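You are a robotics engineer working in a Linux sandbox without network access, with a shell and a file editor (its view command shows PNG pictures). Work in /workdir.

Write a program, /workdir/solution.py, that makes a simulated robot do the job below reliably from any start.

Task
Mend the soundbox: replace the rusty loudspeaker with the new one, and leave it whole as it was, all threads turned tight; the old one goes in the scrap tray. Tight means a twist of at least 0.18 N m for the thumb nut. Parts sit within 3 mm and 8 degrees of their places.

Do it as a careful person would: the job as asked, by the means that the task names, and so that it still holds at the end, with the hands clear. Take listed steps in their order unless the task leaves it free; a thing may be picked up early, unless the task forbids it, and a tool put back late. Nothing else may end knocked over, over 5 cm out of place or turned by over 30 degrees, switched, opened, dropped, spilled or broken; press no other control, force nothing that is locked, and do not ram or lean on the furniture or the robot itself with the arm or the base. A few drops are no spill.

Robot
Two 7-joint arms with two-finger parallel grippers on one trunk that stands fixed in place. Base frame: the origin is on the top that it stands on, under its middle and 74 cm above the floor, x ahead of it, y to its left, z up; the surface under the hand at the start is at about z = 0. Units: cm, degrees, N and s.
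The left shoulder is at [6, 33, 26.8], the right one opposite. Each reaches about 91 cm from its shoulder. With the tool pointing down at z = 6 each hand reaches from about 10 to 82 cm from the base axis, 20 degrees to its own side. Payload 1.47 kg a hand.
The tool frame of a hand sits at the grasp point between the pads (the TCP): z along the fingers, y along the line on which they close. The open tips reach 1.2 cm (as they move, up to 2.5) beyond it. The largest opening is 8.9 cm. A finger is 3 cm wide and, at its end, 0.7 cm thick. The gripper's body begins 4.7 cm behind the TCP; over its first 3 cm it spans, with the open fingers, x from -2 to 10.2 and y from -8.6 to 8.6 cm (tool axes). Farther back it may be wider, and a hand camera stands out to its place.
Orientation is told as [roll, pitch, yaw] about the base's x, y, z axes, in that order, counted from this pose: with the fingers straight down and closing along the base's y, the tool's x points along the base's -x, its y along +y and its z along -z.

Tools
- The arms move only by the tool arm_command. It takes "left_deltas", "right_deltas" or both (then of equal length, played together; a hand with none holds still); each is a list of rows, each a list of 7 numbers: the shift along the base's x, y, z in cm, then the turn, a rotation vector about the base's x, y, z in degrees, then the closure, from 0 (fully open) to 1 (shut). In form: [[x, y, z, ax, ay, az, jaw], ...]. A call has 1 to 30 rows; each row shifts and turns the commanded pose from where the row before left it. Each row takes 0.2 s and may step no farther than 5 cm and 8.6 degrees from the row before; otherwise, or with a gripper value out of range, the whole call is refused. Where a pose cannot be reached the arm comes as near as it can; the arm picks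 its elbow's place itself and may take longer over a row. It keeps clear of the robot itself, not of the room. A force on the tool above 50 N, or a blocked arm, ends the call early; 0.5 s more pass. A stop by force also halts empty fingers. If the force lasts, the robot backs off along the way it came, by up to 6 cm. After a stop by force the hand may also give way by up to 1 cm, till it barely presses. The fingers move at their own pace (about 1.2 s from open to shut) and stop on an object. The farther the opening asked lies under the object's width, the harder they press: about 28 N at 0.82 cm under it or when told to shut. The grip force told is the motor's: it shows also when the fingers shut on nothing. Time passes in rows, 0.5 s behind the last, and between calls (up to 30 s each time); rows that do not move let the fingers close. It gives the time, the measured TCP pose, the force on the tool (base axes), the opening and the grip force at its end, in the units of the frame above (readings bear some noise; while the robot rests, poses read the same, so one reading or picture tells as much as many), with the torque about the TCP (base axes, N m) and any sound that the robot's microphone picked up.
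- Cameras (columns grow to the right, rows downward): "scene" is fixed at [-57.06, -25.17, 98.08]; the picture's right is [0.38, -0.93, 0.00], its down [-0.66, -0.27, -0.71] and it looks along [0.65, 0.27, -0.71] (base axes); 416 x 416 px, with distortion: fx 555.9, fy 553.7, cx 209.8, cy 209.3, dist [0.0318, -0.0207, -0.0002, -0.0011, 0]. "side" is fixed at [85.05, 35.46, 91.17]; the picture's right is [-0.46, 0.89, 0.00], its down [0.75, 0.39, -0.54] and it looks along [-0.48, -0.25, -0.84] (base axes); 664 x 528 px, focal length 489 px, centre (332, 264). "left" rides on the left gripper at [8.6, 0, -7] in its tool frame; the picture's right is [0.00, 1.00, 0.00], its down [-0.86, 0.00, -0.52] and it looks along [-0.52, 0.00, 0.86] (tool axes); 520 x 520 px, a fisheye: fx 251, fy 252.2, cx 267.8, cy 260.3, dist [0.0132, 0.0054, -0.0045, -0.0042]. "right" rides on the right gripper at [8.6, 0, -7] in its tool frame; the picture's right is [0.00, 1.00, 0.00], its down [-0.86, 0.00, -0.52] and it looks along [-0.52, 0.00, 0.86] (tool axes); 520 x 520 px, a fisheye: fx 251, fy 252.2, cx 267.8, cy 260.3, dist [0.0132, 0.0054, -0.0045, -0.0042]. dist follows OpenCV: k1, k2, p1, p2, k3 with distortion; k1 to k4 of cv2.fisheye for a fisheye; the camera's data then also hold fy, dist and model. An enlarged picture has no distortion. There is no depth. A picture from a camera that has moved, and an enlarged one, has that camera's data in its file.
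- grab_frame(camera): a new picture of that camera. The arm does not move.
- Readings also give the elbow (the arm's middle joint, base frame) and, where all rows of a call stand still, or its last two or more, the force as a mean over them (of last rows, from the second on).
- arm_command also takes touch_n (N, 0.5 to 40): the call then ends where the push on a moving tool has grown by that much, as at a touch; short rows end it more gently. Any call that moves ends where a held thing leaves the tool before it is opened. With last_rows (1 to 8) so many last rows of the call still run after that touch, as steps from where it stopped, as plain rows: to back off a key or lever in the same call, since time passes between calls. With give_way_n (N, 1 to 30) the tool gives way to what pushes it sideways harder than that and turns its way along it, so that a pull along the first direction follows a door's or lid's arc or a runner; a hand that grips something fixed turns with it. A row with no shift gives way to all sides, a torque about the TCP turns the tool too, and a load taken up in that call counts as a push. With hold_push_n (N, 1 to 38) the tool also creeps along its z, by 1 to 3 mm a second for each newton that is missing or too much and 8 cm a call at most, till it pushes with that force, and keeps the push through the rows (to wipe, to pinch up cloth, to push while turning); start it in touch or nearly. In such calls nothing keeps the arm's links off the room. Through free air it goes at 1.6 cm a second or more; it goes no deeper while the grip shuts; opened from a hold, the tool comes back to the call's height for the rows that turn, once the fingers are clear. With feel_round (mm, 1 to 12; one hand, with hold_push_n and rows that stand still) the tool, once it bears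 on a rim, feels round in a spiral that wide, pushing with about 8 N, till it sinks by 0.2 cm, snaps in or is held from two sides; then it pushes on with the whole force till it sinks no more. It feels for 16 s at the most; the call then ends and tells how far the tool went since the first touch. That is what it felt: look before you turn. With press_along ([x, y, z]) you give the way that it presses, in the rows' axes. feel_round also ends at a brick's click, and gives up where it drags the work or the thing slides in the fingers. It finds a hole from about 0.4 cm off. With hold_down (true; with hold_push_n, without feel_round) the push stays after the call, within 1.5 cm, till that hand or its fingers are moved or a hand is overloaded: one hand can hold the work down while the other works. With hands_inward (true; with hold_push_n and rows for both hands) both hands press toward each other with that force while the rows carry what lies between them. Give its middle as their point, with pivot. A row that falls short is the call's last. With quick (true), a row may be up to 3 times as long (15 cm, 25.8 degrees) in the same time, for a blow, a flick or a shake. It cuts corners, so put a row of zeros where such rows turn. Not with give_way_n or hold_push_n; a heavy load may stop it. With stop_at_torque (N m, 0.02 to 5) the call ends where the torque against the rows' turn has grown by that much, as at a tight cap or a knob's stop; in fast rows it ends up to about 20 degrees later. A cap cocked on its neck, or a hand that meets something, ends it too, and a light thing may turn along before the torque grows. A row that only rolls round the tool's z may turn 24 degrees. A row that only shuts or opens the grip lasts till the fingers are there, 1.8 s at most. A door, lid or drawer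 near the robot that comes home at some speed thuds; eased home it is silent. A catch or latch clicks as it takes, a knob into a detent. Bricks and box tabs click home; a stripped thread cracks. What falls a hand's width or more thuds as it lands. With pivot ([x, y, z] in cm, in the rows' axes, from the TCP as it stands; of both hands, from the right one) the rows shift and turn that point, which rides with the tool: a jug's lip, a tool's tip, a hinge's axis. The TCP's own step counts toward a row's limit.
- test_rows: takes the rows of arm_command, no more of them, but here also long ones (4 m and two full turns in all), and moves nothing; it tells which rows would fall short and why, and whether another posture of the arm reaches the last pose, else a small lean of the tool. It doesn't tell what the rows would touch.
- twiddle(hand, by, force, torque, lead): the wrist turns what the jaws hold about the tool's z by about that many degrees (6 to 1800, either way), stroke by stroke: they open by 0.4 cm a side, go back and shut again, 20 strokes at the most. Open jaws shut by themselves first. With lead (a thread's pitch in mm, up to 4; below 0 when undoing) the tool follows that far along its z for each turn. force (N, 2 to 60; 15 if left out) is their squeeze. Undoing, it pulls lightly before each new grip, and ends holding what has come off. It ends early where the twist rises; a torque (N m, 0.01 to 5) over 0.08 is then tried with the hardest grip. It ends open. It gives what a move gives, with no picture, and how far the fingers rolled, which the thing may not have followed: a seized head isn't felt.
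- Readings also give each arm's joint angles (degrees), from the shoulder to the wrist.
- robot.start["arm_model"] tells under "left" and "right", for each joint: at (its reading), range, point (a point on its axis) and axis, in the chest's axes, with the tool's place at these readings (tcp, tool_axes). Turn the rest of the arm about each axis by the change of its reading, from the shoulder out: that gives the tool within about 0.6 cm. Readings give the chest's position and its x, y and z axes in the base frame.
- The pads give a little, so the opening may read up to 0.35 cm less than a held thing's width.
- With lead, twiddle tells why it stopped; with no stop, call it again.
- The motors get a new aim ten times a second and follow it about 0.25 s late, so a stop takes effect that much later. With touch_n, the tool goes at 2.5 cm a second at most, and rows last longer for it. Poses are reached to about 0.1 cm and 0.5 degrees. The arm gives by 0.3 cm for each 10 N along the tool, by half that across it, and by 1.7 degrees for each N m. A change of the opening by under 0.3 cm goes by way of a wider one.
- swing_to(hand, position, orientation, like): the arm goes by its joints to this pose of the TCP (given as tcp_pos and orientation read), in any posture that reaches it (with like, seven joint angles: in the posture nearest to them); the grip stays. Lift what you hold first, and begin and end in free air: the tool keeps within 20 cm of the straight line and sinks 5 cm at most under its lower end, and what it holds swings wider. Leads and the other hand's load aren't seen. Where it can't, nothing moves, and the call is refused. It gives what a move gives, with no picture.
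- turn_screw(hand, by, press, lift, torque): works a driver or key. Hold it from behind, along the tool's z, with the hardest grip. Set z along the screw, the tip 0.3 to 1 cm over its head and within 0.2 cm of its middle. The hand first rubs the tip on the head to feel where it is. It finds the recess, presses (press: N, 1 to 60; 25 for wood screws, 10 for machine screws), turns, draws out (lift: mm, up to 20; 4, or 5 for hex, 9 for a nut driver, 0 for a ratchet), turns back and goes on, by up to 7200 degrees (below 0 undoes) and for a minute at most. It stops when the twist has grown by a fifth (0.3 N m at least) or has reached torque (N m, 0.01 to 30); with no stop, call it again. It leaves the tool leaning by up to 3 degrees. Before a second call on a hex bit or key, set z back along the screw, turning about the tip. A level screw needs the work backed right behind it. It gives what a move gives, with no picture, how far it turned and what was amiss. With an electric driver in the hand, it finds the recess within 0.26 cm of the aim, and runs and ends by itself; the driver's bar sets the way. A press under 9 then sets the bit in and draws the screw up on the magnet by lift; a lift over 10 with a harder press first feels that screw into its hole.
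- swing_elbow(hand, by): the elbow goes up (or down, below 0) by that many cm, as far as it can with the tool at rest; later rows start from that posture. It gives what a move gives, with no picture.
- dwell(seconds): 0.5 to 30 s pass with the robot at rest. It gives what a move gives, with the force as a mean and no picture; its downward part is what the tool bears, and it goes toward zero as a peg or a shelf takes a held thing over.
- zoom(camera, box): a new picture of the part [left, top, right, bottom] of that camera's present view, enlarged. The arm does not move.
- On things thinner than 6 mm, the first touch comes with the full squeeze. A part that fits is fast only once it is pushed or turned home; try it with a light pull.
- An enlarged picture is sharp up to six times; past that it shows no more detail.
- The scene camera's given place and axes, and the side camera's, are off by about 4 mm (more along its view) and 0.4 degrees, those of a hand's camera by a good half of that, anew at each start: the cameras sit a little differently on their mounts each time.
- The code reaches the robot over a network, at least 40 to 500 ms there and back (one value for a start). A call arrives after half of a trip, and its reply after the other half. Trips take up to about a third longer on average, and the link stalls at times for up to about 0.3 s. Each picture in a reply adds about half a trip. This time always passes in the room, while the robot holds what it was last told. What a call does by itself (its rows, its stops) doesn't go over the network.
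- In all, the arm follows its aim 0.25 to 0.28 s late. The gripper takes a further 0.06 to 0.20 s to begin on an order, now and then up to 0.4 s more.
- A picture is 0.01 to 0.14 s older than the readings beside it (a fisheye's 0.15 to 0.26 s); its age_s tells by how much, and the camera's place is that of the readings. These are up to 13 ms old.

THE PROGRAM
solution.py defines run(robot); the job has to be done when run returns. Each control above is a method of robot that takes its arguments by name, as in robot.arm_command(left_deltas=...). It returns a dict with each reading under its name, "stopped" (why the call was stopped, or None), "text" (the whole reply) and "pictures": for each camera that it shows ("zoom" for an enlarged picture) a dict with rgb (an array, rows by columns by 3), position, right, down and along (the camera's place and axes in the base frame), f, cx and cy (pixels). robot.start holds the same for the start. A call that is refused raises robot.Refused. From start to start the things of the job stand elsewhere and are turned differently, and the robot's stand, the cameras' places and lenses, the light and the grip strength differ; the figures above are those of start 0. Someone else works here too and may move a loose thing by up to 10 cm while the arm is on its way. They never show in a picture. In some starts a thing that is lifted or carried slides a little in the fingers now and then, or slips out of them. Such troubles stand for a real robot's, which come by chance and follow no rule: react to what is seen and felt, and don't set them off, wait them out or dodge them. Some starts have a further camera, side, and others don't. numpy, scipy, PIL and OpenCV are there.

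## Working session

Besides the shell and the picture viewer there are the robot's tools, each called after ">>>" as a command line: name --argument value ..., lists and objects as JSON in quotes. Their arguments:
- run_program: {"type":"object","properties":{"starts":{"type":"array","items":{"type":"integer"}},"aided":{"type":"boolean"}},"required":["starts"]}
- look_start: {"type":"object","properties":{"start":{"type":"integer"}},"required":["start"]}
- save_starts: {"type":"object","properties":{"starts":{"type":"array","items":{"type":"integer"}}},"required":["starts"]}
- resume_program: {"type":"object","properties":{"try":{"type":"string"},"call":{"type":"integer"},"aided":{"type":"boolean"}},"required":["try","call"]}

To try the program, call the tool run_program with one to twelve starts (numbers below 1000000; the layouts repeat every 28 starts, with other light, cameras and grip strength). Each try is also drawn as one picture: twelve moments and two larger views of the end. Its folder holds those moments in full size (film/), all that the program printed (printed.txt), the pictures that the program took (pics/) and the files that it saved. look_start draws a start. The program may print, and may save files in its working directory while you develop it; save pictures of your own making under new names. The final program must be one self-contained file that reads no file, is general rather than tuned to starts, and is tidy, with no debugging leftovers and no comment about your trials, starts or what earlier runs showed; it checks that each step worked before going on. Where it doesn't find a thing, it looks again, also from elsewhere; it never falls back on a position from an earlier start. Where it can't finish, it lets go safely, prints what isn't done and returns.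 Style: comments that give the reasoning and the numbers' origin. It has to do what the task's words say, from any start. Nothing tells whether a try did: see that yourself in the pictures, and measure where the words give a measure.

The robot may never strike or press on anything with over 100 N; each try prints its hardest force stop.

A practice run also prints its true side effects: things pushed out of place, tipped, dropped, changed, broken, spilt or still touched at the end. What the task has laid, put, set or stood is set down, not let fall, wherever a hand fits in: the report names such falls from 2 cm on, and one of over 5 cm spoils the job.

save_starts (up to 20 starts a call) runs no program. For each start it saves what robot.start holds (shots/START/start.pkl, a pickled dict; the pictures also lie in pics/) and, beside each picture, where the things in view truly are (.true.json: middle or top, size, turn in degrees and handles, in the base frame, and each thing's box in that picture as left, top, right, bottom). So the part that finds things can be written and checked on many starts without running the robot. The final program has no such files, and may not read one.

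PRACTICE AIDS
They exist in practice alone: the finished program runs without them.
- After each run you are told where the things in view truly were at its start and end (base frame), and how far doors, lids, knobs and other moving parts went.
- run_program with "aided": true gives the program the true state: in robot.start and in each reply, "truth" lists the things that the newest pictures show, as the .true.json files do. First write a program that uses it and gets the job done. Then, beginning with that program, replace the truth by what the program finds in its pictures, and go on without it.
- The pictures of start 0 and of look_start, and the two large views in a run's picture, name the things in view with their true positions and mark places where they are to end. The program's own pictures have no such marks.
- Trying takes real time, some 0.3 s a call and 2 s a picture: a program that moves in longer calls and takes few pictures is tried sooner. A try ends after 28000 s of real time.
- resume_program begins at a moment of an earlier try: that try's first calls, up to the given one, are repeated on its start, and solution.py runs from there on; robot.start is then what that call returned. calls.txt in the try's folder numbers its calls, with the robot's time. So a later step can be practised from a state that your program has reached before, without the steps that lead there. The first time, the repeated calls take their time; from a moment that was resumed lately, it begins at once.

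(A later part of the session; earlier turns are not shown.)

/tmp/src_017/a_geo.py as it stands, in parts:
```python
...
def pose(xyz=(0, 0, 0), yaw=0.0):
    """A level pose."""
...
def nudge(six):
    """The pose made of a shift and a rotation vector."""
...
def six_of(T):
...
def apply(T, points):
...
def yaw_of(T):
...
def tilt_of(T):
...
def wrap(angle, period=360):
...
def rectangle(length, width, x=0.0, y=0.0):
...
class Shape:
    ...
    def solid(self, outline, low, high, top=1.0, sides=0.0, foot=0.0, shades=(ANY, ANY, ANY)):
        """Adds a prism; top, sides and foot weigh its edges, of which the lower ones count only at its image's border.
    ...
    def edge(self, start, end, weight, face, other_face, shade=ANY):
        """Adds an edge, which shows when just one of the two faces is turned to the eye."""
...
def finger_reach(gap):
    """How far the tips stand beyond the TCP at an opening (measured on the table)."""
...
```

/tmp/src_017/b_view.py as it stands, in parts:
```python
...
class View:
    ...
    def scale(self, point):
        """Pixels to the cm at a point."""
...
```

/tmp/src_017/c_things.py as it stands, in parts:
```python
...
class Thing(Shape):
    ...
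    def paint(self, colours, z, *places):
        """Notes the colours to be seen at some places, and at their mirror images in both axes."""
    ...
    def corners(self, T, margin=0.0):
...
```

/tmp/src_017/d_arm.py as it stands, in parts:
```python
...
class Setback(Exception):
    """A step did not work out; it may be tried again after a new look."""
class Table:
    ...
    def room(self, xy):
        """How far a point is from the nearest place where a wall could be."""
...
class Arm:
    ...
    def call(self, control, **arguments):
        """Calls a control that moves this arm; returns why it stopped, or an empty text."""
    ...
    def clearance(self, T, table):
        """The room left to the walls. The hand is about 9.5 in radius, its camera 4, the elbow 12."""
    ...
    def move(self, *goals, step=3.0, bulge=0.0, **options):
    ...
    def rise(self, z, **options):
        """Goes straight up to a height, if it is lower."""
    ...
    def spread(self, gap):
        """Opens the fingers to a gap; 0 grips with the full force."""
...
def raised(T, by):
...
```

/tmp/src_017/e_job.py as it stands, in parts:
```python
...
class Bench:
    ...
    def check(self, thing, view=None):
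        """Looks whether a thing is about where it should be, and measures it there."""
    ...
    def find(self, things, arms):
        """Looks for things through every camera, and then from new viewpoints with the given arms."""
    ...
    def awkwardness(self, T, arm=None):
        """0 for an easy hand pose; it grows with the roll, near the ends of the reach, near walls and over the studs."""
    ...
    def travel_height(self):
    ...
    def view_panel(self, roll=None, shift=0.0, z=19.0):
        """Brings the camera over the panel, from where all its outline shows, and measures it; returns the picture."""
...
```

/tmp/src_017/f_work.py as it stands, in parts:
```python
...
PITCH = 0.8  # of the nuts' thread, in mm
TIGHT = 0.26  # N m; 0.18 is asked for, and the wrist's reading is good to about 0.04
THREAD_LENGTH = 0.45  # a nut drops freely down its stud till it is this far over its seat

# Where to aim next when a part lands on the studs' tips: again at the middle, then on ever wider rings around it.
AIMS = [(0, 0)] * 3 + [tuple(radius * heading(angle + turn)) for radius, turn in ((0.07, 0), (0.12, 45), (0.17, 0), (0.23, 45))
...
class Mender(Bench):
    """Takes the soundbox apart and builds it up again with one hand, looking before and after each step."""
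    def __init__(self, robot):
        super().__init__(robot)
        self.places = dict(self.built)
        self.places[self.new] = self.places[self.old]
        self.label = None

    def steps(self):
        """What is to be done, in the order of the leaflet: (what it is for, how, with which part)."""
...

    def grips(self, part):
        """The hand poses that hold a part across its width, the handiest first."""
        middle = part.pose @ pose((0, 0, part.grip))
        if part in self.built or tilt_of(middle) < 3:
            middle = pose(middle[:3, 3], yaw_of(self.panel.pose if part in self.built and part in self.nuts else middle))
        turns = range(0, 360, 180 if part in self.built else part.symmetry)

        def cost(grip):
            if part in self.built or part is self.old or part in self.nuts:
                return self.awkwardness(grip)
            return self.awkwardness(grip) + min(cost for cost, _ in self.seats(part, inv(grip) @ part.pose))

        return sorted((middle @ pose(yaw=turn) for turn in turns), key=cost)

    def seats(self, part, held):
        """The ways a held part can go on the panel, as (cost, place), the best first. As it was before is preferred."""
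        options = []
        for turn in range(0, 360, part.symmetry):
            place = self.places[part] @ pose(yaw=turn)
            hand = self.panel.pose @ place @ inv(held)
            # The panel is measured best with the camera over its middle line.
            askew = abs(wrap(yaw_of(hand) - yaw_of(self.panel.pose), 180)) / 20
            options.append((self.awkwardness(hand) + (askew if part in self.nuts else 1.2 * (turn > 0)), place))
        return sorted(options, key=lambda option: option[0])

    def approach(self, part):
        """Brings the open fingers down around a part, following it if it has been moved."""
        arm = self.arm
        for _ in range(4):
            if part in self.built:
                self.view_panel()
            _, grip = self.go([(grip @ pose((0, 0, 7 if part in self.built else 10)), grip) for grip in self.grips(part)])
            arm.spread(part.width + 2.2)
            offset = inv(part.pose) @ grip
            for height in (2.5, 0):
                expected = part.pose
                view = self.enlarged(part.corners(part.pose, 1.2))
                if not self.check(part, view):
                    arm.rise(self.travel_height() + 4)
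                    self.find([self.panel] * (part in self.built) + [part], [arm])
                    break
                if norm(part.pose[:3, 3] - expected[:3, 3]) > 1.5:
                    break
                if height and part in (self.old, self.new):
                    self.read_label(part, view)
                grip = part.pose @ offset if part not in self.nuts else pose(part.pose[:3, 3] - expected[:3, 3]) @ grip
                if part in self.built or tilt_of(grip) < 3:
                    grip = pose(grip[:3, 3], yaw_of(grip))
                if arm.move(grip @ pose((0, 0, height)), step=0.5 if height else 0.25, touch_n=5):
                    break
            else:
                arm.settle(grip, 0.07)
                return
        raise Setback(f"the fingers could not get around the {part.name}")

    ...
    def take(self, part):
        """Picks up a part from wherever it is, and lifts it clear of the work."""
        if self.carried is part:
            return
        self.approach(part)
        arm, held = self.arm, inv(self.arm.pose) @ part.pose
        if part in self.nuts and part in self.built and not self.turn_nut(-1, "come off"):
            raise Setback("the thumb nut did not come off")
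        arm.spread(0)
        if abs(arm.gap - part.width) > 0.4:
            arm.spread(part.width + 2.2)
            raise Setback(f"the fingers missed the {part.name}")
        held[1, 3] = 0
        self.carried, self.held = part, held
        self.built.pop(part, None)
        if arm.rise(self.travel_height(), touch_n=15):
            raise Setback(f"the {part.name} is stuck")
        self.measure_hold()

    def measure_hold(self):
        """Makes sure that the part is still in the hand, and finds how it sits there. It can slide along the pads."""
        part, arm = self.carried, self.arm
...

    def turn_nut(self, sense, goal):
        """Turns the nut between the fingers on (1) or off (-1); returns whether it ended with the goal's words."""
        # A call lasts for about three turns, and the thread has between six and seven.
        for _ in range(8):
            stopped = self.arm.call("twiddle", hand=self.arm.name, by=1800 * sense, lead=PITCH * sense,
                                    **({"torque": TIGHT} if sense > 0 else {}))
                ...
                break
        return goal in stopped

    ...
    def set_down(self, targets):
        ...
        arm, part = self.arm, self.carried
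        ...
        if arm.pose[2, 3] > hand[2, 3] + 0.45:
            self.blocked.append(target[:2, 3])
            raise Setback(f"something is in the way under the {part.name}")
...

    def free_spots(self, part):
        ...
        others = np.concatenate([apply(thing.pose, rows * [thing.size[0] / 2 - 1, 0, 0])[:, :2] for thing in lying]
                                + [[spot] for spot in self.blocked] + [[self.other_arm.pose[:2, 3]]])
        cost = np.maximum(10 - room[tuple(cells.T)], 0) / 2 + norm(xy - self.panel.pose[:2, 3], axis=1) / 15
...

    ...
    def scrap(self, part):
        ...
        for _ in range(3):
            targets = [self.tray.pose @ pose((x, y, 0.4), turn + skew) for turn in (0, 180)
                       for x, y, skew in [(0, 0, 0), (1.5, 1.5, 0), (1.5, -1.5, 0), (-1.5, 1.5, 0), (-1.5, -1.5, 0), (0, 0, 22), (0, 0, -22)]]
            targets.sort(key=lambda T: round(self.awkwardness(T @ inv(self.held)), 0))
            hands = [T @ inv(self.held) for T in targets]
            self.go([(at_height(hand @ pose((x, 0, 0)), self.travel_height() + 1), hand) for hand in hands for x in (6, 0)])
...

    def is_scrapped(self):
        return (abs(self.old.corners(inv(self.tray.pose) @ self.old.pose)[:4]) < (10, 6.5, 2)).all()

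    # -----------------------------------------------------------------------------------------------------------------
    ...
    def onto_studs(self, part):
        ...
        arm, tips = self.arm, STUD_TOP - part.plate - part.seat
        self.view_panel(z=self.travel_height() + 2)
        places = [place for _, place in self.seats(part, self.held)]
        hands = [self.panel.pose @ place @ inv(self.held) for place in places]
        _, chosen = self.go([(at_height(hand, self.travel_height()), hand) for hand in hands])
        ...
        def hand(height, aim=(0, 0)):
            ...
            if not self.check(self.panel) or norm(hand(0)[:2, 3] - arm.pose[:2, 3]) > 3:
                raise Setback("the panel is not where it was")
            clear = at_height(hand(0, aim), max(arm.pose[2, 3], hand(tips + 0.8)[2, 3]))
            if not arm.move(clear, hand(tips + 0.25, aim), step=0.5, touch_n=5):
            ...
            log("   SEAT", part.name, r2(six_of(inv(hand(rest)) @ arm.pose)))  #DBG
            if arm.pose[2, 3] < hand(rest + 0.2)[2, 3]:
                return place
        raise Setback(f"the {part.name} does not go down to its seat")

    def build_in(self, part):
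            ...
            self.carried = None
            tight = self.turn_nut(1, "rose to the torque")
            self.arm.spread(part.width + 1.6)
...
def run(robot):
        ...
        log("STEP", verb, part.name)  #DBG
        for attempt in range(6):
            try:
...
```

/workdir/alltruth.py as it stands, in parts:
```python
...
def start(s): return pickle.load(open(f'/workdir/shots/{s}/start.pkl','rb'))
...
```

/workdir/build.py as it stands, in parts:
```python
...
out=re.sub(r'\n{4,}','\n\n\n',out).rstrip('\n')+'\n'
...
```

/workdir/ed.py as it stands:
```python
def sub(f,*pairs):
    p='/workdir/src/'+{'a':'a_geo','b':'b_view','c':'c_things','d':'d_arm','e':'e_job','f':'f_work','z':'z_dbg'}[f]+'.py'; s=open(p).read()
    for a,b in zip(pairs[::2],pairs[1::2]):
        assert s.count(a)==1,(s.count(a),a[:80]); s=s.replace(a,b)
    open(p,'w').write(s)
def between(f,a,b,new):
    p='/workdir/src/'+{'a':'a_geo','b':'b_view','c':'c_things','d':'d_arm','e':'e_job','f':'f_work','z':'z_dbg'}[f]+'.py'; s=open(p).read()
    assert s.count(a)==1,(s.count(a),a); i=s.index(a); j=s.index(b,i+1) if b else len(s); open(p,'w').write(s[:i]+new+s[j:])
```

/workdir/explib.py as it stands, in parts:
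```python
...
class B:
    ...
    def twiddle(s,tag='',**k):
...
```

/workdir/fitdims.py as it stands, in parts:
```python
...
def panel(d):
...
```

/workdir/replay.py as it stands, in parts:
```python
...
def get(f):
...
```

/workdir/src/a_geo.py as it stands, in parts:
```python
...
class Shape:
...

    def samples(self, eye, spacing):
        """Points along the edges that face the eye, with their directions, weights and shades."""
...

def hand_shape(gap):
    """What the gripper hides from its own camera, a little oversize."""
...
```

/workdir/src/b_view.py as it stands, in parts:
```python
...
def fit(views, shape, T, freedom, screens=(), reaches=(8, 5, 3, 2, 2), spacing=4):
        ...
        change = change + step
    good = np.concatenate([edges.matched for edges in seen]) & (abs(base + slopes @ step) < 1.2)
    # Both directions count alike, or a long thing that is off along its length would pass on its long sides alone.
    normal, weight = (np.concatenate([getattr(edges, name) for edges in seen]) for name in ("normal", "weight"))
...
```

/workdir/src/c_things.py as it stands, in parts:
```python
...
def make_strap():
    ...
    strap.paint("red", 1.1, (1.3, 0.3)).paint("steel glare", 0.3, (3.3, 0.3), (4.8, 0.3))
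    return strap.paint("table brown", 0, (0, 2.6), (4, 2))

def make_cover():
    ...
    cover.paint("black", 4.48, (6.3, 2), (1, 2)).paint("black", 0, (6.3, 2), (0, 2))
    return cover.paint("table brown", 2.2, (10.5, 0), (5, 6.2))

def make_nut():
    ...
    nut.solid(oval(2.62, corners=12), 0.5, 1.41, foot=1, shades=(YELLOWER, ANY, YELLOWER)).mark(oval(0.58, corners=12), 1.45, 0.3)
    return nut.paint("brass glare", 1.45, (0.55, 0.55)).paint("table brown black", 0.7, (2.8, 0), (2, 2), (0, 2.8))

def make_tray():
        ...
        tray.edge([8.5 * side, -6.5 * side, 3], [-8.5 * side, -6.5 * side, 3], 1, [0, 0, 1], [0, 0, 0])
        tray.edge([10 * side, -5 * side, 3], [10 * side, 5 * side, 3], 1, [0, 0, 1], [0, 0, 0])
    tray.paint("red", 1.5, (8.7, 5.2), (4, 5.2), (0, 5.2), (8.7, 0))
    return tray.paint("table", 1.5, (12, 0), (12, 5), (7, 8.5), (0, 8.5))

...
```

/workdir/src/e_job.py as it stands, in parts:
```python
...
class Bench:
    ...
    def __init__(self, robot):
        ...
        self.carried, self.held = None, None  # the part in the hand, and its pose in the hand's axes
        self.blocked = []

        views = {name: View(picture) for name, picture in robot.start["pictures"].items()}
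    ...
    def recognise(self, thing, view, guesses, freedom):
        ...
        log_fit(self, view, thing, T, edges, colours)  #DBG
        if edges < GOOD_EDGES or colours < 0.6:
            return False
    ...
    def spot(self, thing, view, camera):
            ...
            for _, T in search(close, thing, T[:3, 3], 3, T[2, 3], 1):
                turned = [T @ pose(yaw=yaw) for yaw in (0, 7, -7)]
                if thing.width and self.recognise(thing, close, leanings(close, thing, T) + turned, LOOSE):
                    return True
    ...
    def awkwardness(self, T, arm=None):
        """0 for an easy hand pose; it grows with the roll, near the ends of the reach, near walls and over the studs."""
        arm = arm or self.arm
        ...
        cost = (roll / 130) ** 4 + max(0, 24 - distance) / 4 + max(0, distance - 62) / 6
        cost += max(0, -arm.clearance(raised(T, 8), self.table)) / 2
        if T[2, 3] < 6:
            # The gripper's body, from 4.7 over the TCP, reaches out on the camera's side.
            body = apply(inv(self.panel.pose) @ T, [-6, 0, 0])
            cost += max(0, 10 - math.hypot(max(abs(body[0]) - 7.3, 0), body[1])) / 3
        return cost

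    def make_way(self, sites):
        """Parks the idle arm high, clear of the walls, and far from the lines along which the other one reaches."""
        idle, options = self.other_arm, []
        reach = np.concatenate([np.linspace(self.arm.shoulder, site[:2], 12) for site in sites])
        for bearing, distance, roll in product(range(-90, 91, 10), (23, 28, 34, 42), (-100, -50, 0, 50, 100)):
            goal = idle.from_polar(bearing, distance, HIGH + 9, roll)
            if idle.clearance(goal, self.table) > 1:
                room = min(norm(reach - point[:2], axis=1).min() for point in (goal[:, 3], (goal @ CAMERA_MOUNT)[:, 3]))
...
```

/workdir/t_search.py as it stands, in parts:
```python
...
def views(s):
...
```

>>> resume_program --try "017_start6" --call 328

```text
start 6: the program ran to its end; ended at 1304 s after 39 calls; force stops 0; side effects: none; picture: runs/018_start6/film.png
truly, at the start (base frame, cm): speaker panel middle [33.5, 15.2, 4.5], turned -164.0 degrees; new loudspeaker middle [55.3, 38.2, 2.7], turned -9.0 degrees; rear cover middle [33.5, 15.2, 5.7], turned -164.0 degrees; thumb nut middle [39.2, 16.8, 8.0], turned -164.0 degrees; thumb nut middle [27.9, 13.6, 8.0], turned -164.0 degrees; pod scrap top [18.1, -8.7, 0.4], turned -155.0 degrees; leaflet middle [60.9, -0.5, 13.3], turned -139.0 degrees; spares board middle [48.4, 34.7, 0.8], turned -126.0 degrees; scrap tray middle [18.1, -8.7, 1.5], turned -155.0 degrees
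truly, at the end (base frame, cm): speaker panel middle [33.5, 15.3, 4.5], turned -164.0 degrees; new loudspeaker middle [33.5, 15.4, 4.3], turned -164.0 degrees; rear cover middle [33.5, 15.3, 5.7], turned -164.0 degrees; thumb nut middle [39.2, 17.0, 8.0], turned 124.0 degrees; thumb nut middle [27.9, 13.7, 8.0], turned 78.0 degrees; rusty loudspeaker middle [18.4, -8.6, 2.0], turned -159.0 degrees; pod scrap top [18.1, -8.7, 0.4], turned -155.0 degrees; scrap tray middle [18.1, -8.7, 1.5], turned -155.0 degrees; spares board middle [48.4, 34.7, 0.8], turned -126.0 degrees; leaflet middle [60.9, -0.5, 13.3], turned -139.0 degrees
grip 2.43 [0.08, -0.11, 0.09] 86.8
-0.3:0.15 -0.7:0.12 -1.1:0.07 -1.6:0.13 -2.5:0.09 -2.8:0.19 -3.6:0.18 -4.5:0.24 -5.8:0.31 -6.6:0.23 -7.6:0.23 -8.6:0.21 -8.2:-0.05 -7.1:-0.08 -6.1:-0.07 -5.3:-0.06 -4.4:-0.09 -3.4:-0.21 -2.5:-0.22 -1.4:-0.02 -0.2:0.11 0.7:-0.07 1.8:-0.06 2.7:0.07 3.8:0.06 4.7:0.06 5.8:-0.33 6.7:-0.26 9.7:-0.12 12.8:0.02 15.8:-0.10 18.7:-0.09 21.7:-0.13 24.8:-0.10
the twist at the wrist rose to the torque asked for  1.0, 0.0], [0.0, 0.0, 1.0]]|fingers rolled: 1.0|strokes: 2|stopped: the twist at the wrist rose to the torque asked for 1.0
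the twist at the wrist rose to the torque asked for 1.0 2 [53.5, -23.0, -13.4, 162.7, -7.9, 39.7, -28.3]
the twist at the wrist rose to the torque asked for 1.0 2 [53.8, -23.0, -13.7, 162.7, -8.1, 39.8, -32.1]
```

```bash
cd /workdir; cat > solution.py <<'E'
import numpy as np
def run(robot):
    def go(rows,**k):
        return robot.arm_command(left_deltas=rows,**k)
    def state():
        t=[robot.dwell(seconds=.5)['left_torque'][2] for _ in range(8)]
        r=robot.grab_frame(camera='left'); th=r['truth']; th=th['things'] if isinstance(th,dict) else th
        nut=min((x for x in th if 'nut' in x['name']),key=lambda x:x['middle'][0]); pan=[x for x in th if 'panel' in x['name']][0]
        k=[k for k in nut if 'turn' in k or 'yaw' in k][0]
        return f"{nut[k]:.0f}/{pan[k]:.0f}:{np.mean(t):.2f}"
    print(robot.grab_frame(camera='left')['truth'][0])
    print('open',state())
    r=go([[0,0,0,0,0,0,1]]); o=[state()]
    for d in [3]*6+[6]*6+[-6]*6+[-3]*11:
        r=go([[0,0,0,0,0,d/3,1]]*3); o.append(f"{r['left_orientation'][2]:.0f}>"+state())
    print(' '.join(o))
E
```

```text
(no output)
```

>>> resume_program --try "017_start6" --call 328 --aided true

```text
start 6: the program crashed; ended at 1211 s after 10 calls; force stops 0; side effects: none; picture: runs/019_start6/film.png
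truly, at the start (base frame, cm): speaker panel middle [33.5, 15.2, 4.5], turned -164.0 degrees; new loudspeaker middle [55.3, 38.2, 2.7], turned -9.0 degrees; rear cover middle [33.5, 15.2, 5.7], turned -164.0 degrees; thumb nut middle [39.2, 16.8, 8.0], turned -164.0 degrees; thumb nut middle [27.9, 13.6, 8.0], turned -164.0 degrees; pod scrap top [18.1, -8.7, 0.4], turned -155.0 degrees; leaflet middle [60.9, -0.5, 13.3], turned -139.0 degrees; spares board middle [48.4, 34.7, 0.8], turned -126.0 degrees; scrap tray middle [18.1, -8.7, 1.5], turned -155.0 degrees
truly, at the end (base frame, cm): speaker panel middle [33.5, 15.3, 4.5], turned -164.0 degrees; rear cover middle [33.5, 15.3, 5.7], turned -164.0 degrees; thumb nut middle [39.2, 17.0, 8.0], turned 124.0 degrees; thumb nut middle [27.9, 13.7, 8.0], turned 64.0 degrees; rusty loudspeaker middle [18.4, -8.6, 2.0], turned -159.0 degrees; pod scrap top [18.1, -8.7, 0.4], turned -155.0 degrees; scrap tray middle [18.1, -8.7, 1.5], turned -155.0 degrees; spares board middle [48.4, 34.7, 0.8], turned -126.0 degrees; leaflet middle [60.9, -0.5, 13.3], turned -139.0 degrees
{'name': 'speaker panel', 'centre': [33.5, 15.3, 4.5], 'size': [23.0, 13.0, 9.0], 'yaw': -164.0, 'tilt': 0, 'foot_top_z': [0.0, 9.0]}
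Traceback (most recent call last):
  File "solution.py", line 12, in run
    print('open',state())
                 ~~~~~^^
  File "solution.py", line 8, in state
    nut=min((x for x in th if 'nut' in x['name']),key=lambda x:x['middle'][0]); pan=[x for x in th if 'panel' in x['name']][0]
  File "solution.py", line 8, in <lambda>
    nut=min((x for x in th if 'nut' in x['name']),key=lambda x:x['middle'][0]); pan=[x for x in th if 'panel' in x['name']][0]
                                                               ~^^^^^^^^^^
KeyError: 'middle'
```

```bash
cd /workdir; sed -i "s/x\['middle'\]/x['centre']/" solution.py
```

```text
(no output)
```

>>> resume_program --try "017_start6" --call 328 --aided true

```text
start 6: the program ran to its end; ended at 1537 s after 310 calls; force stops 0; side effects: pod nut1 is still touched; picture: runs/020_start6/film.png
truly, at the start (base frame, cm): speaker panel middle [33.5, 15.2, 4.5], turned -164.0 degrees; new loudspeaker middle [55.3, 38.2, 2.7], turned -9.0 degrees; rear cover middle [33.5, 15.2, 5.7], turned -164.0 degrees; thumb nut middle [39.2, 16.8, 8.0], turned -164.0 degrees; thumb nut middle [27.9, 13.6, 8.0], turned -164.0 degrees; pod scrap top [18.1, -8.7, 0.4], turned -155.0 degrees; leaflet middle [60.9, -0.5, 13.3], turned -139.0 degrees; spares board middle [48.4, 34.7, 0.8], turned -126.0 degrees; scrap tray middle [18.1, -8.7, 1.5], turned -155.0 degrees
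truly, at the end (base frame, cm): speaker panel middle [33.5, 15.3, 4.5], turned -164.0 degrees; rear cover middle [33.5, 15.3, 5.7], turned -164.0 degrees; thumb nut middle [39.2, 17.0, 8.0], turned 124.0 degrees; thumb nut middle [27.9, 13.7, 8.0], turned 51.0 degrees; rusty loudspeaker middle [18.4, -8.6, 2.0], turned -159.0 degrees; pod scrap top [18.1, -8.7, 0.4], turned -155.0 degrees; scrap tray middle [18.1, -8.7, 1.5], turned -155.0 degrees; spares board middle [48.4, 34.7, 0.8], turned -126.0 degrees; leaflet middle [60.9, -0.5, 13.3], turned -139.0 degrees
{'name': 'speaker panel', 'centre': [33.5, 15.3, 4.5], 'size': [23.0, 13.0, 9.0], 'yaw': -164.0, 'tilt': 0, 'foot_top_z': [0.0, 9.0]}
open 64/-164:0.01
64/-164:-0.01 89>67/-164:-0.01 92>70/-164:-0.04 96>73/-164:-0.00 98>76/-164:-0.02 102>79/-164:-0.02 104>82/-164:0.01 110>88/-164:-0.02 116>94/-164:-0.01 122>100/-164:0.00 128>106/-164:-0.02 135>112/-164:-0.04 140>118/-164:-0.03 135>112/-164:0.04 129>106/-164:0.04 123>100/-164:0.04 117>94/-164:0.06 111>88/-164:0.07 106>83/-164:0.06 102>80/-164:0.06 99>77/-164:0.03 96>74/-164:0.07 94>71/-164:0.07 90>68/-164:0.07 87>65/-164:0.11 84>63/-164:0.02 81>60/-164:0.10 79>57/-164:0.11 76>54/-164:0.17 73>51/-164:0.15
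```

```bash
cd /workdir; cat > solution.py <<'E'
import numpy as np
def run(robot):
    def go(rows,**k):
        return robot.arm_command(left_deltas=rows,**k)
    def ang():
        th=robot.grab_frame(camera='left')['truth']
        nut=min((x for x in th if 'nut' in x['name']),key=lambda x:x['centre'][0]); pan=[x for x in th if 'panel' in x['name']][0]
        return f"{nut['yaw']:.0f}/{pan['yaw']:.0f}"
    def tq(n=6): return ' '.join(f"{robot.dwell(seconds=.5)['left_torque'][2]:.2f}" for _ in range(n))
    print('noise',tq(14))
    r=go([[0,0,0,0,0,0,1]])
    for speed,limits in ((8,(.15,.26)),(1,(.1,.15,.2,.26,.33,.4))):
        r=go([[0,0,0,0,0,8,1]]*12); print('loosened',ang(),r['left_torque'][2])
        for lim in limits:
            r=go([[0,0,0,0,0,1,1]]*2)
            for k in range(5):
                r=go([[0,0,0,0,0,-speed,1]]*min(30,120//speed),stop_at_torque=lim)
                if r['stopped']: break
                print('   on',ang(),r['left_torque'][2])
            print(speed,lim,f"hand {r['left_orientation'][2]:.0f}",r['left_torque'][2],'|',tq(),ang(),r['left_finger_gap'],(r['stopped'] or '')[:20],r.get('sound',''))
E
```

```text
(no output)
```

>>> resume_program --try "017_start6" --call 328 --aided true

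```text
start 6: the program ran to its end; ended at 1356 s after 95 calls; force stops 0; side effects: pod nut1 is still touched; picture: runs/021_start6/film.png
truly, at the start (base frame, cm): speaker panel middle [33.5, 15.2, 4.5], turned -164.0 degrees; new loudspeaker middle [55.3, 38.2, 2.7], turned -9.0 degrees; rear cover middle [33.5, 15.2, 5.7], turned -164.0 degrees; thumb nut middle [39.2, 16.8, 8.0], turned -164.0 degrees; thumb nut middle [27.9, 13.6, 8.0], turned -164.0 degrees; pod scrap top [18.1, -8.7, 0.4], turned -155.0 degrees; leaflet middle [60.9, -0.5, 13.3], turned -139.0 degrees; spares board middle [48.4, 34.7, 0.8], turned -126.0 degrees; scrap tray middle [18.1, -8.7, 1.5], turned -155.0 degrees
truly, at the end (base frame, cm): speaker panel middle [33.5, 15.3, 4.5], turned -164.0 degrees; rear cover middle [33.5, 15.3, 5.7], turned -164.0 degrees; thumb nut middle [39.2, 17.0, 8.0], turned 125.0 degrees; thumb nut middle [27.9, 13.7, 8.0], turned 62.0 degrees; rusty loudspeaker middle [18.4, -8.6, 2.0], turned -159.0 degrees; pod scrap top [18.1, -8.7, 0.4], turned -155.0 degrees; scrap tray middle [18.1, -8.7, 1.5], turned -155.0 degrees; spares board middle [48.4, 34.7, 0.8], turned -126.0 degrees; leaflet middle [60.9, -0.5, 13.3], turned -139.0 degrees
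noise -0.03 -0.04 0.01 -0.01 -0.02 -0.04 0.01 -0.01 0.00 -0.02 -0.02 0.04 0.02 0.00
loosened 160/-164 -0.18
8 0.15 hand -179 -0.11 | -0.07 -0.03 -0.07 -0.09 -0.07 -0.08 158/-164 2.44 stopped in row 2 (le 
8 0.26 hand 127 -0.06 | -0.14 0.01 -0.01 -0.03 -0.02 -0.03 104/-164 2.44 stopped in row 8 (le 
loosened -160/-164 -0.05
1 0.1 hand -136 -0.05 | -0.07 0.02 0.04 0.03 0.01 0.02 -158/-164 2.44 stopped in row 3 (le 
1 0.15 hand -161 -0.02 | -0.03 -0.03 0.09 -0.02 0.02 0.00 177/-164 2.44 stopped in row 29 (l 
   on 149/-164 0.1
   on 120/-164 0.25
1 0.2 hand 120 -0.18 | -0.01 0.05 -0.04 -0.09 -0.01 0.04 99/-164 2.44 stopped in row 23 (l 
1 0.26 hand 121 -0.11 | -0.09 0.00 0.01 -0.06 0.03 -0.04 99/-164 2.44 stopped in row 3 (le 
1 0.33 hand 97 -0.18 | -0.10 -0.09 0.03 0.14 0.06 -0.06 75/-164 2.44 stopped in row 28 (l 
1 0.4 hand 84 -0.2 | -0.12 -0.09 -0.05 -0.02 0.00 0.03 62/-164 2.44 stopped in row 18 (l
```

```bash
cd /workdir; grep -n twiddle runs/017_start6/calls.txt | head -1; cat > solution.py <<'E'
import numpy as np
def run(robot):
    p=np.array(robot.start['left_tcp_pos'][:2])
    def ang():
        th=robot.grab_frame(camera='left')['truth']
        nut=min((x for x in th if 'nut' in x['name']),key=lambda x:np.linalg.norm(p-x['centre'][:2])); pan=[x for x in th if 'panel' in x['name']][0]
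        return f"{nut['yaw']:.0f}/{pan['yaw']:.0f}"
    def tw(by,**k):
        r=robot.twiddle(hand='left',by=by,lead=.8*np.sign(by),**k)
        print(by,k,ang(),r.get('fingers rolled'),r.get('strokes'),(r['stopped'] or '')[:60],[l for l in r['text'].split('\n') if 'sound' in l or 'hear' in l])
    print(ang())
    for t in (.15,.2,.26,.32): tw(300,torque=t)
    tw(-300)
    for t in (.1,.14,.18,.22,.26,.3,.35,.4,.5,.6,.8,1.0): tw(400,torque=t)
E
```

```text
38:38 113.4 s twiddle
```

>>> resume_program --try "017_start6" --call 37 --aided true

```text
start 6: the program ran to its end; ended at 409 s after 35 calls; force stops 0; side effects: none; picture: runs/022_start6/film.png
truly, at the start (base frame, cm): speaker panel middle [33.5, 15.2, 4.5], turned -164.0 degrees; new loudspeaker middle [55.3, 38.2, 2.7], turned -9.0 degrees; rear cover middle [33.5, 15.2, 5.7], turned -164.0 degrees; thumb nut middle [39.2, 16.8, 8.0], turned -164.0 degrees; thumb nut middle [27.9, 13.6, 8.0], turned -164.0 degrees; pod scrap top [18.1, -8.7, 0.4], turned -155.0 degrees; leaflet middle [60.9, -0.5, 13.3], turned -139.0 degrees; spares board middle [48.4, 34.7, 0.8], turned -126.0 degrees; scrap tray middle [18.1, -8.7, 1.5], turned -155.0 degrees
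truly, at the end (base frame, cm): speaker panel middle [33.5, 15.1, 4.5], turned -164.0 degrees; new loudspeaker middle [55.3, 38.2, 2.7], turned -9.0 degrees; rear cover middle [33.5, 15.1, 5.7], turned -165.0 degrees; thumb nut middle [39.2, 16.7, 8.0], turned -22.0 degrees; thumb nut middle [27.8, 13.6, 8.0], turned -162.0 degrees; pod scrap top [18.1, -8.7, 0.4], turned -155.0 degrees; spares board middle [48.4, 34.7, 0.8], turned -126.0 degrees; leaflet middle [60.9, -0.5, 13.3], turned -139.0 degrees; scrap tray middle [18.1, -8.7, 1.5], turned -155.0 degrees
-164/-164
300 {'torque': 0.15} 135/-164 55.0 2 the twist at the wrist rose to the torque asked for []
300 {'torque': 0.2} 112/-164 1.0 2 the twist at the wrist rose to the torque asked for []
300 {'torque': 0.26} 103/-164 1.0 2 the twist at the wrist rose to the torque asked for []
300 {'torque': 0.32} 94/-164 1.0 2 the twist at the wrist rose to the torque asked for []
-300 {} 34/-164 -300.0 4  []
400 {'torque': 0.1} 177/-164 199.0 3 the twist at the wrist rose to the torque asked for []
400 {'torque': 0.14} 157/-164 22.0 2 the twist at the wrist rose to the torque asked for []
400 {'torque': 0.18} 134/-164 17.0 2 the twist at the wrist rose to the torque asked for []
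400 {'torque': 0.22} 116/-164 2.0 2 the twist at the wrist rose to the torque asked for []
400 {'torque': 0.26} 107/-164 2.0 2 the twist at the wrist rose to the torque asked for []
400 {'torque': 0.3} 94/-164 1.0 2 the twist at the wrist rose to the torque asked for []
400 {'torque': 0.35} 89/-164 1.0 2 the twist at the wrist rose to the torque asked for []
400 {'torque': 0.4} -6/-164 204.0 5 the twist at the wrist rose to the torque asked for []
400 {'torque': 0.5} -20/-164 153.0 4 the twist at the wrist rose to the torque asked for []
400 {'torque': 0.6} -21/-164 400.0 4  []
400 {'torque': 0.8} -22/-164 400.0 6  []
400 {'torque': 1.0} -22/-164 400.0 3  []
```

```bash
cd /workdir; python3 - <<'E'
from ed import *
sub('a','''    def samples(self, eye, spacing):''','''    def depth(self, points, margin=0.15):
        """How far the deepest of the points (own axes) lies under the top of a solid."""
        depth = 0.0
        for planes in self.solids:
            beyond = points @ planes[:-1, :3].T + planes[:-1, 3]
            depth = max(depth, -beyond[(beyond[:, :-1] < margin).all(1), -1].min(initial=0))
        return depth

    def samples(self, eye, spacing):''','''def hand_shape(gap):''','''def hand_underside(gap):
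    """Points on the lowest faces of the fingers, their links, the gripper's body and the camera (the data sheet's)."""
    tip, half = -finger_reach(gap), gap / 2
    faces = [(-1.5, 1.5, half, half + 0.7, tip), (-1.5, 1.5, half, half + 1.7, tip + 1.7),
             (-2, 2, half, half + 4.2, tip + 3.8), (-2, 2, 0, half + 4.2, 4.7), (2, 10.2, 0, 2.6, 4.7)]
    return np.array([(x, side * y, z) for x0, x1, y0, y1, z in faces for side in (1, -1)
                     for x in -np.linspace(x0, x1, int((x1 - x0) / 0.6) + 2) for y in np.linspace(y0, y1, int((y1 - y0) / 0.6) + 2)])


def hand_shape(gap):''')
sub('b','''    good = np.concatenate([edges.matched for edges in seen]) & (abs(base + slopes @ step) < 1.2)
''','''    # An edge fits if it is within a pixel, plus 0.1 mm for what the shape leaves out.
    good = np.concatenate([edges.matched for edges in seen]) & (abs(base + slopes @ step) < 1 + 0.01 * views[0].scale(T[:3, 3]))
''')
sub('c','''        tray.edge([10 * side, -5 * side, 3], [10 * side, 5 * side, 3], 1, [0, 0, 1], [0, 0, 0])
''','''        tray.edge([10 * side, -5 * side, 3], [10 * side, 5 * side, 3], 1, [0, 0, 1], [0, 0, 0])
        tray.solid(rectangle(19.4, 0.3, y=6.15 * side), 0, 2.8, top=0).solid(rectangle(0.3, 12.4, 9.65 * side), 0, 2.8, top=0)
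''','.paint("table brown black", 0.7,','.paint("table brown black tan red", 0.7,','strap.paint("table brown", 0,','strap.paint("table brown black tan", 0,','cover.paint("table brown", 2.2,','cover.paint("table brown tan red", 2.2,')
sub('e','if edges < GOOD_EDGES or colours < 0.6:','if edges < GOOD_EDGES or edges + colours < 1.3:',
'''                turned = [T @ pose(yaw=yaw) for yaw in (0, 7, -7)]
''','''                turned = [T @ pose((x, 0, 0), yaw) for x in (0, 0.5, -0.5) for yaw in (0, 7, -7)]
''')
between('e','        if T[2, 3] < 6:\n','    def make_way','''        return cost

    def obstruction(self, hand, gap, part):
        """How deep the hand, at a pose and an opening, would be in the table or in things other than a part."""
        points = apply(hand, hand_underside(gap))
        others = [thing for thing in self.things if thing is not part and norm(thing.pose[:2, 3] - hand[:2, 3]) < 25]
        return max([0.1 - points[:, 2].min(), 0] + [thing.depth(apply(inv(thing.pose), points)) for thing in others])

''')
sub('e',', near the ends of the reach, near walls and over the studs."""',', near the ends of the reach and near walls."""','''        cost += max(0, -arm.clearance(raised(T, 8), self.table)) / 2
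        return cost
''','''        return cost + max(0, -arm.clearance(raised(T, 8), self.table)) / 2
''')
between('f','    def grips(self, part):','    def seats(self','''    def grips(self, part):
        """The hand poses that hold a part across its width, the handiest first."""
        middle = part.pose @ pose((0, 0, part.grip))
        if part in self.built:
            middle = pose(middle[:3, 3], yaw_of(self.panel.pose if part in self.nuts else middle))
            return sorted((middle, middle @ pose(yaw=180)), key=self.awkwardness)
        options = []
        # Where something is in the way, the hand may shift along the pads, or lean about the line on which they close.
        for turn, shift, lean in product(range(0, 360, part.symmetry), (0, 0.6, -0.6), (0, 18, -18)):
            grip = middle @ pose(yaw=turn) @ nudge([shift, 0, -1.8, 0, lean, 0]) @ pose((0, 0, 1.8 + abs(lean) / 45))
            cost = self.awkwardness(grip) + 2 * abs(shift) + abs(lean) / 6 + max(0, tilt_of(grip) - 25) / 4
            cost += 8 * min(self.obstruction(grip, part.width + 1.8, part), 2)
            cost += 4 * sum(norm(six_of(inv(failed) @ grip) / [1, 1, 1, 20, 20, 50]) < 1 for failed in self.failed_grips)
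            if part not in (self.old, *self.nuts):
                cost += self.seats(part, inv(grip) @ part.pose)[0][0]
            options.append((cost, grip))
        return [grip for _, grip in sorted(options, key=lambda option: option[0])[:12]]

''')
sub('f','''        self.label = None
''','''        self.label = None
        self.failed_grips, self.failed_spots = [], []
''','''                if part in self.built or tilt_of(grip) < 3:
                    grip = pose(grip[:3, 3], yaw_of(grip))
                if arm.move(grip @ pose((0, 0, height)), step=0.5 if height else 0.25, touch_n=5):
                    break
''','''                if part in self.built or tilt_of(grip) < 3:
                    grip = pose(grip[:3, 3], yaw_of(grip))
                if arm.move(grip @ pose((0, 0, height)), step=0.5 if height else 0.25, touch_n=5):
                    self.failed_grips.append(grip)
                    arm.move(arm.pose @ pose((0, 0, 4)), step=1)
                    break
''','self.blocked.append','self.failed_spots.append','for spot in self.blocked','for spot in self.failed_spots','arm.spread(part.width + 2.2)\n            offset','arm.spread(part.width + 1.8)\n            offset',
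'not self.turn_nut(-1, "come off"):\n            raise Setback("the thumb nut did not come off")','not self.undo_nut():\n            raise Setback("the thumb nut did not come off")',
'tight = self.turn_nut(1, "rose to the torque")','tight = self.tighten_nut()',
'TIGHT = 0.26  # N m; 0.18 is asked for, and the wrist\'s reading is good to about 0.04\n','# N m. 0.18 is asked for; jolts in the wrist can end a stroke up to 0.07 early, and the pads slip at about 0.5.\nTIGHT, FIRM = 0.26, 0.35\n')
sub('e','        self.blocked = []\n','')
between('f','    def turn_nut(','    # -----','''    def twiddle(self, by, **options):
        return self.arm.call("twiddle", hand=self.arm.name, by=by, lead=math.copysign(PITCH, by), **options)

    def undo_nut(self):
        # A call lasts for about three turns, and the thread has between six and seven.
        for _ in range(8):
            stopped = self.twiddle(-1800)
            if "come off" in stopped or "hold nothing" in stopped:
                break
        return "come off" in stopped

    def tighten_nut(self):
        """Runs the nut down, nips it up, and makes sure that it then stands against the torque instead of turning on."""
        nipped = False
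        for _ in range(8):
            stopped = self.twiddle(1800, torque=TIGHT)
            if "hold nothing" in stopped:
                break
            if "rose to the torque" in stopped:
                if nipped and self.readings["fingers rolled"] < 30:
                    return True
                self.twiddle(90, torque=FIRM)
                nipped = True
        return False

''')
sub('f','''        self.view_panel(z=self.travel_height() + 2)
        places''','''        places''','''                raise Setback("the panel is not where it was")
''','''                self.view_panel(z=self.travel_height() + 2)
                raise Setback("the panel is not where it was")
''','''            if arm.pose[2, 3] < hand(rest + 0.2)[2, 3]:
                return place
''','''            self.measure_hold()
            if arm.pose[2, 3] < hand(rest + 0.2)[2, 3]:
                return place
''','''        return (abs(self.old.corners(inv(self.tray.pose) @ self.old.pose)[:4]) < (10, 6.5, 2)).all()
''','''        self.arm.rise(CLEAR + 10)
        if not self.check(self.tray):
            self.find([self.tray, self.old], [self.arm])
        return (abs(self.old.corners(inv(self.tray.pose) @ self.old.pose)[:4]) < (10, 6.5, 2)).all()
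''','''            targets = [self.tray.pose @ pose((x, y, 0.4), turn + skew) for turn in (0, 180)
                       for x, y, skew in [(0, 0, 0), (1.5, 1.5, 0), (1.5, -1.5, 0), (-1.5, 1.5, 0), (-1.5, -1.5, 0), (0, 0, 22), (0, 0, -22)]]
            targets.sort(key=lambda T: round(self.awkwardness(T @ inv(self.held)), 0))
''','''            targets = [self.tray.pose @ pose((x, y, 0.4), turn + skew) for turn in (0, 180) for x, y, skew in IN_TRAY]
            targets.sort(key=lambda T: self.awkwardness(T @ inv(self.held)) + norm(six_of(inv(self.tray.pose) @ T)[:2]) / 2
                         + abs(wrap(yaw_of(T) - yaw_of(self.tray.pose), 180)) / 20)
''','''# Where to aim next''','''# Places (x, y, turn) on the tray's floor of 19 x 12 that leave the speaker's 13.4 x 5 at least 1 cm of room.
IN_TRAY = [(0, 0, 0), (0, 0, 20), (0, 0, -20), (1.5, 1.5, 0), (1.5, -1.5, 0), (-1.5, 1.5, 0), (-1.5, -1.5, 0)]

# Where to aim next''')
E
cat > run_drop.py <<'E'

# ---- practice only: opens the fingers at a random moment of a carry, to exercise the recovery
import random
_play, _run, B = Arm.play, run, []
_init = Mender.__init__
def init(self, robot):
    _init(self, robot); B.append(self); random.seed(int(abs(robot.start["left_tcp_pos"][0]) * 1000) + SEED)
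Mender.__init__ = init
def play(self, rows, **options):
    b, rows = B[0] if B else None, np.asarray(rows, float)
    if b and b.carried is not None and self is b.arm and abs(rows).max() > 0.05 and RATE.get(b.carried.name.split()[-1], 0) * len(rows) > random.random():
        k = random.randrange(min(len(rows), 26)); part = b.carried
        if part.corners(self.pose @ self.held)[:, 2].min() + rows[:k, 2].sum() > 3:
            r = np.c_[rows, np.full(len(rows), self.closure)][:k + 4]; r[k:, 6] = 0.3
            if len(r) < k + 4: r = np.r_[r, [[0, 0, 0, 0, 0, 0, 0.3]] * (k + 4 - len(r))]
            z = (self.pose @ self.held)[2, 3] + rows[:k, 2].sum()
            self.call("arm_command", **{self.name + "_deltas": r.tolist()}, **options)
            self.robot.dwell(seconds=1)
            th = [t for c in ("scene", self.name) for t in self.robot.grab_frame(camera=c)["truth"] if t["name"] == part.name]
            th = sorted(th, key=lambda t: norm(np.array(t["centre"][:2]) - self.pose[:2, 3]))[:1]
            log("DROP", part.name.split()[-1], f"from {z:.0f} v {norm(rows[k, :2]) * 5:.0f} panel", r2(six_of(inv(b.panel.pose) @ self.pose)[:2]), [(t["centre"], t["tilt"]) for t in th])
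            _play(self, [[0, 0, 2.5, 0, 0, 0]] * 1); self.closure = 1; _play(self, np.zeros((1, 6)))
            raise Setback("injected")
    return _play(self, rows, **options)
Arm.play = play
SEED = 0
RATE = dict(nut=0.008, cover=0.008, strap=0.008, loudspeaker=0.008)
E
sed -i 's/for attempt in range(6):/for attempt in range(8):/' src/f_work.py; python3 build.py run_drop.py; cat build.py; python3 replay.py 017_start11 | tr ' ' '\n' | grep "^..s" | tr '\n' ' '
```

```text
1432 lines
import sys,glob,re
final='final' in sys.argv; out=''
for f in sorted(glob.glob('/workdir/src/*.py')):
    s=open(f).read()
    if s.startswith('#DBGFILE') and final: continue
    out+=s.rstrip('\n')+'\n\n\n'
if final: out=''.join(l for l in out.splitlines(True) if '#DBG' not in l)
for a in sys.argv[1:]:
    if a.endswith('.py'): out+=open(a).read()
out=re.sub(r'\n{4,}','\n\n\n',out).rstrip('\n')+'\n'
open('/workdir/solution.py','w').write(out); compile(out,'solution.py','exec'); print(len(out.splitlines()),'lines')
03s:0.65,z-0.6 04s:0.74,z0.1 05s:0.93,z0.2 46s:0.99,z-0.5 
```

```bash
cd /workdir; grep "scrap tray" runs/017_start11/log.txt | cut -c1-100
```

```text
   fit 3  scrap tray [12.64 -7.63 -0.05] yaw 43.3 tilt 0.0 edges 0.41 col 0.74
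   fit 4  scrap tray [11.21 -9.18 0.08] yaw 48.8 tilt 0.0 edges 0.34 col 0.81
   fit 5  scrap tray [10.71 -9.99 0.10] yaw 43.1 tilt 0.0 edges 0.93 col 0.98
   fit 46  scrap tray [10.11 -9.75 -0.50] yaw 42.8 tilt 0.1 edges 0.78 col 0.93
```

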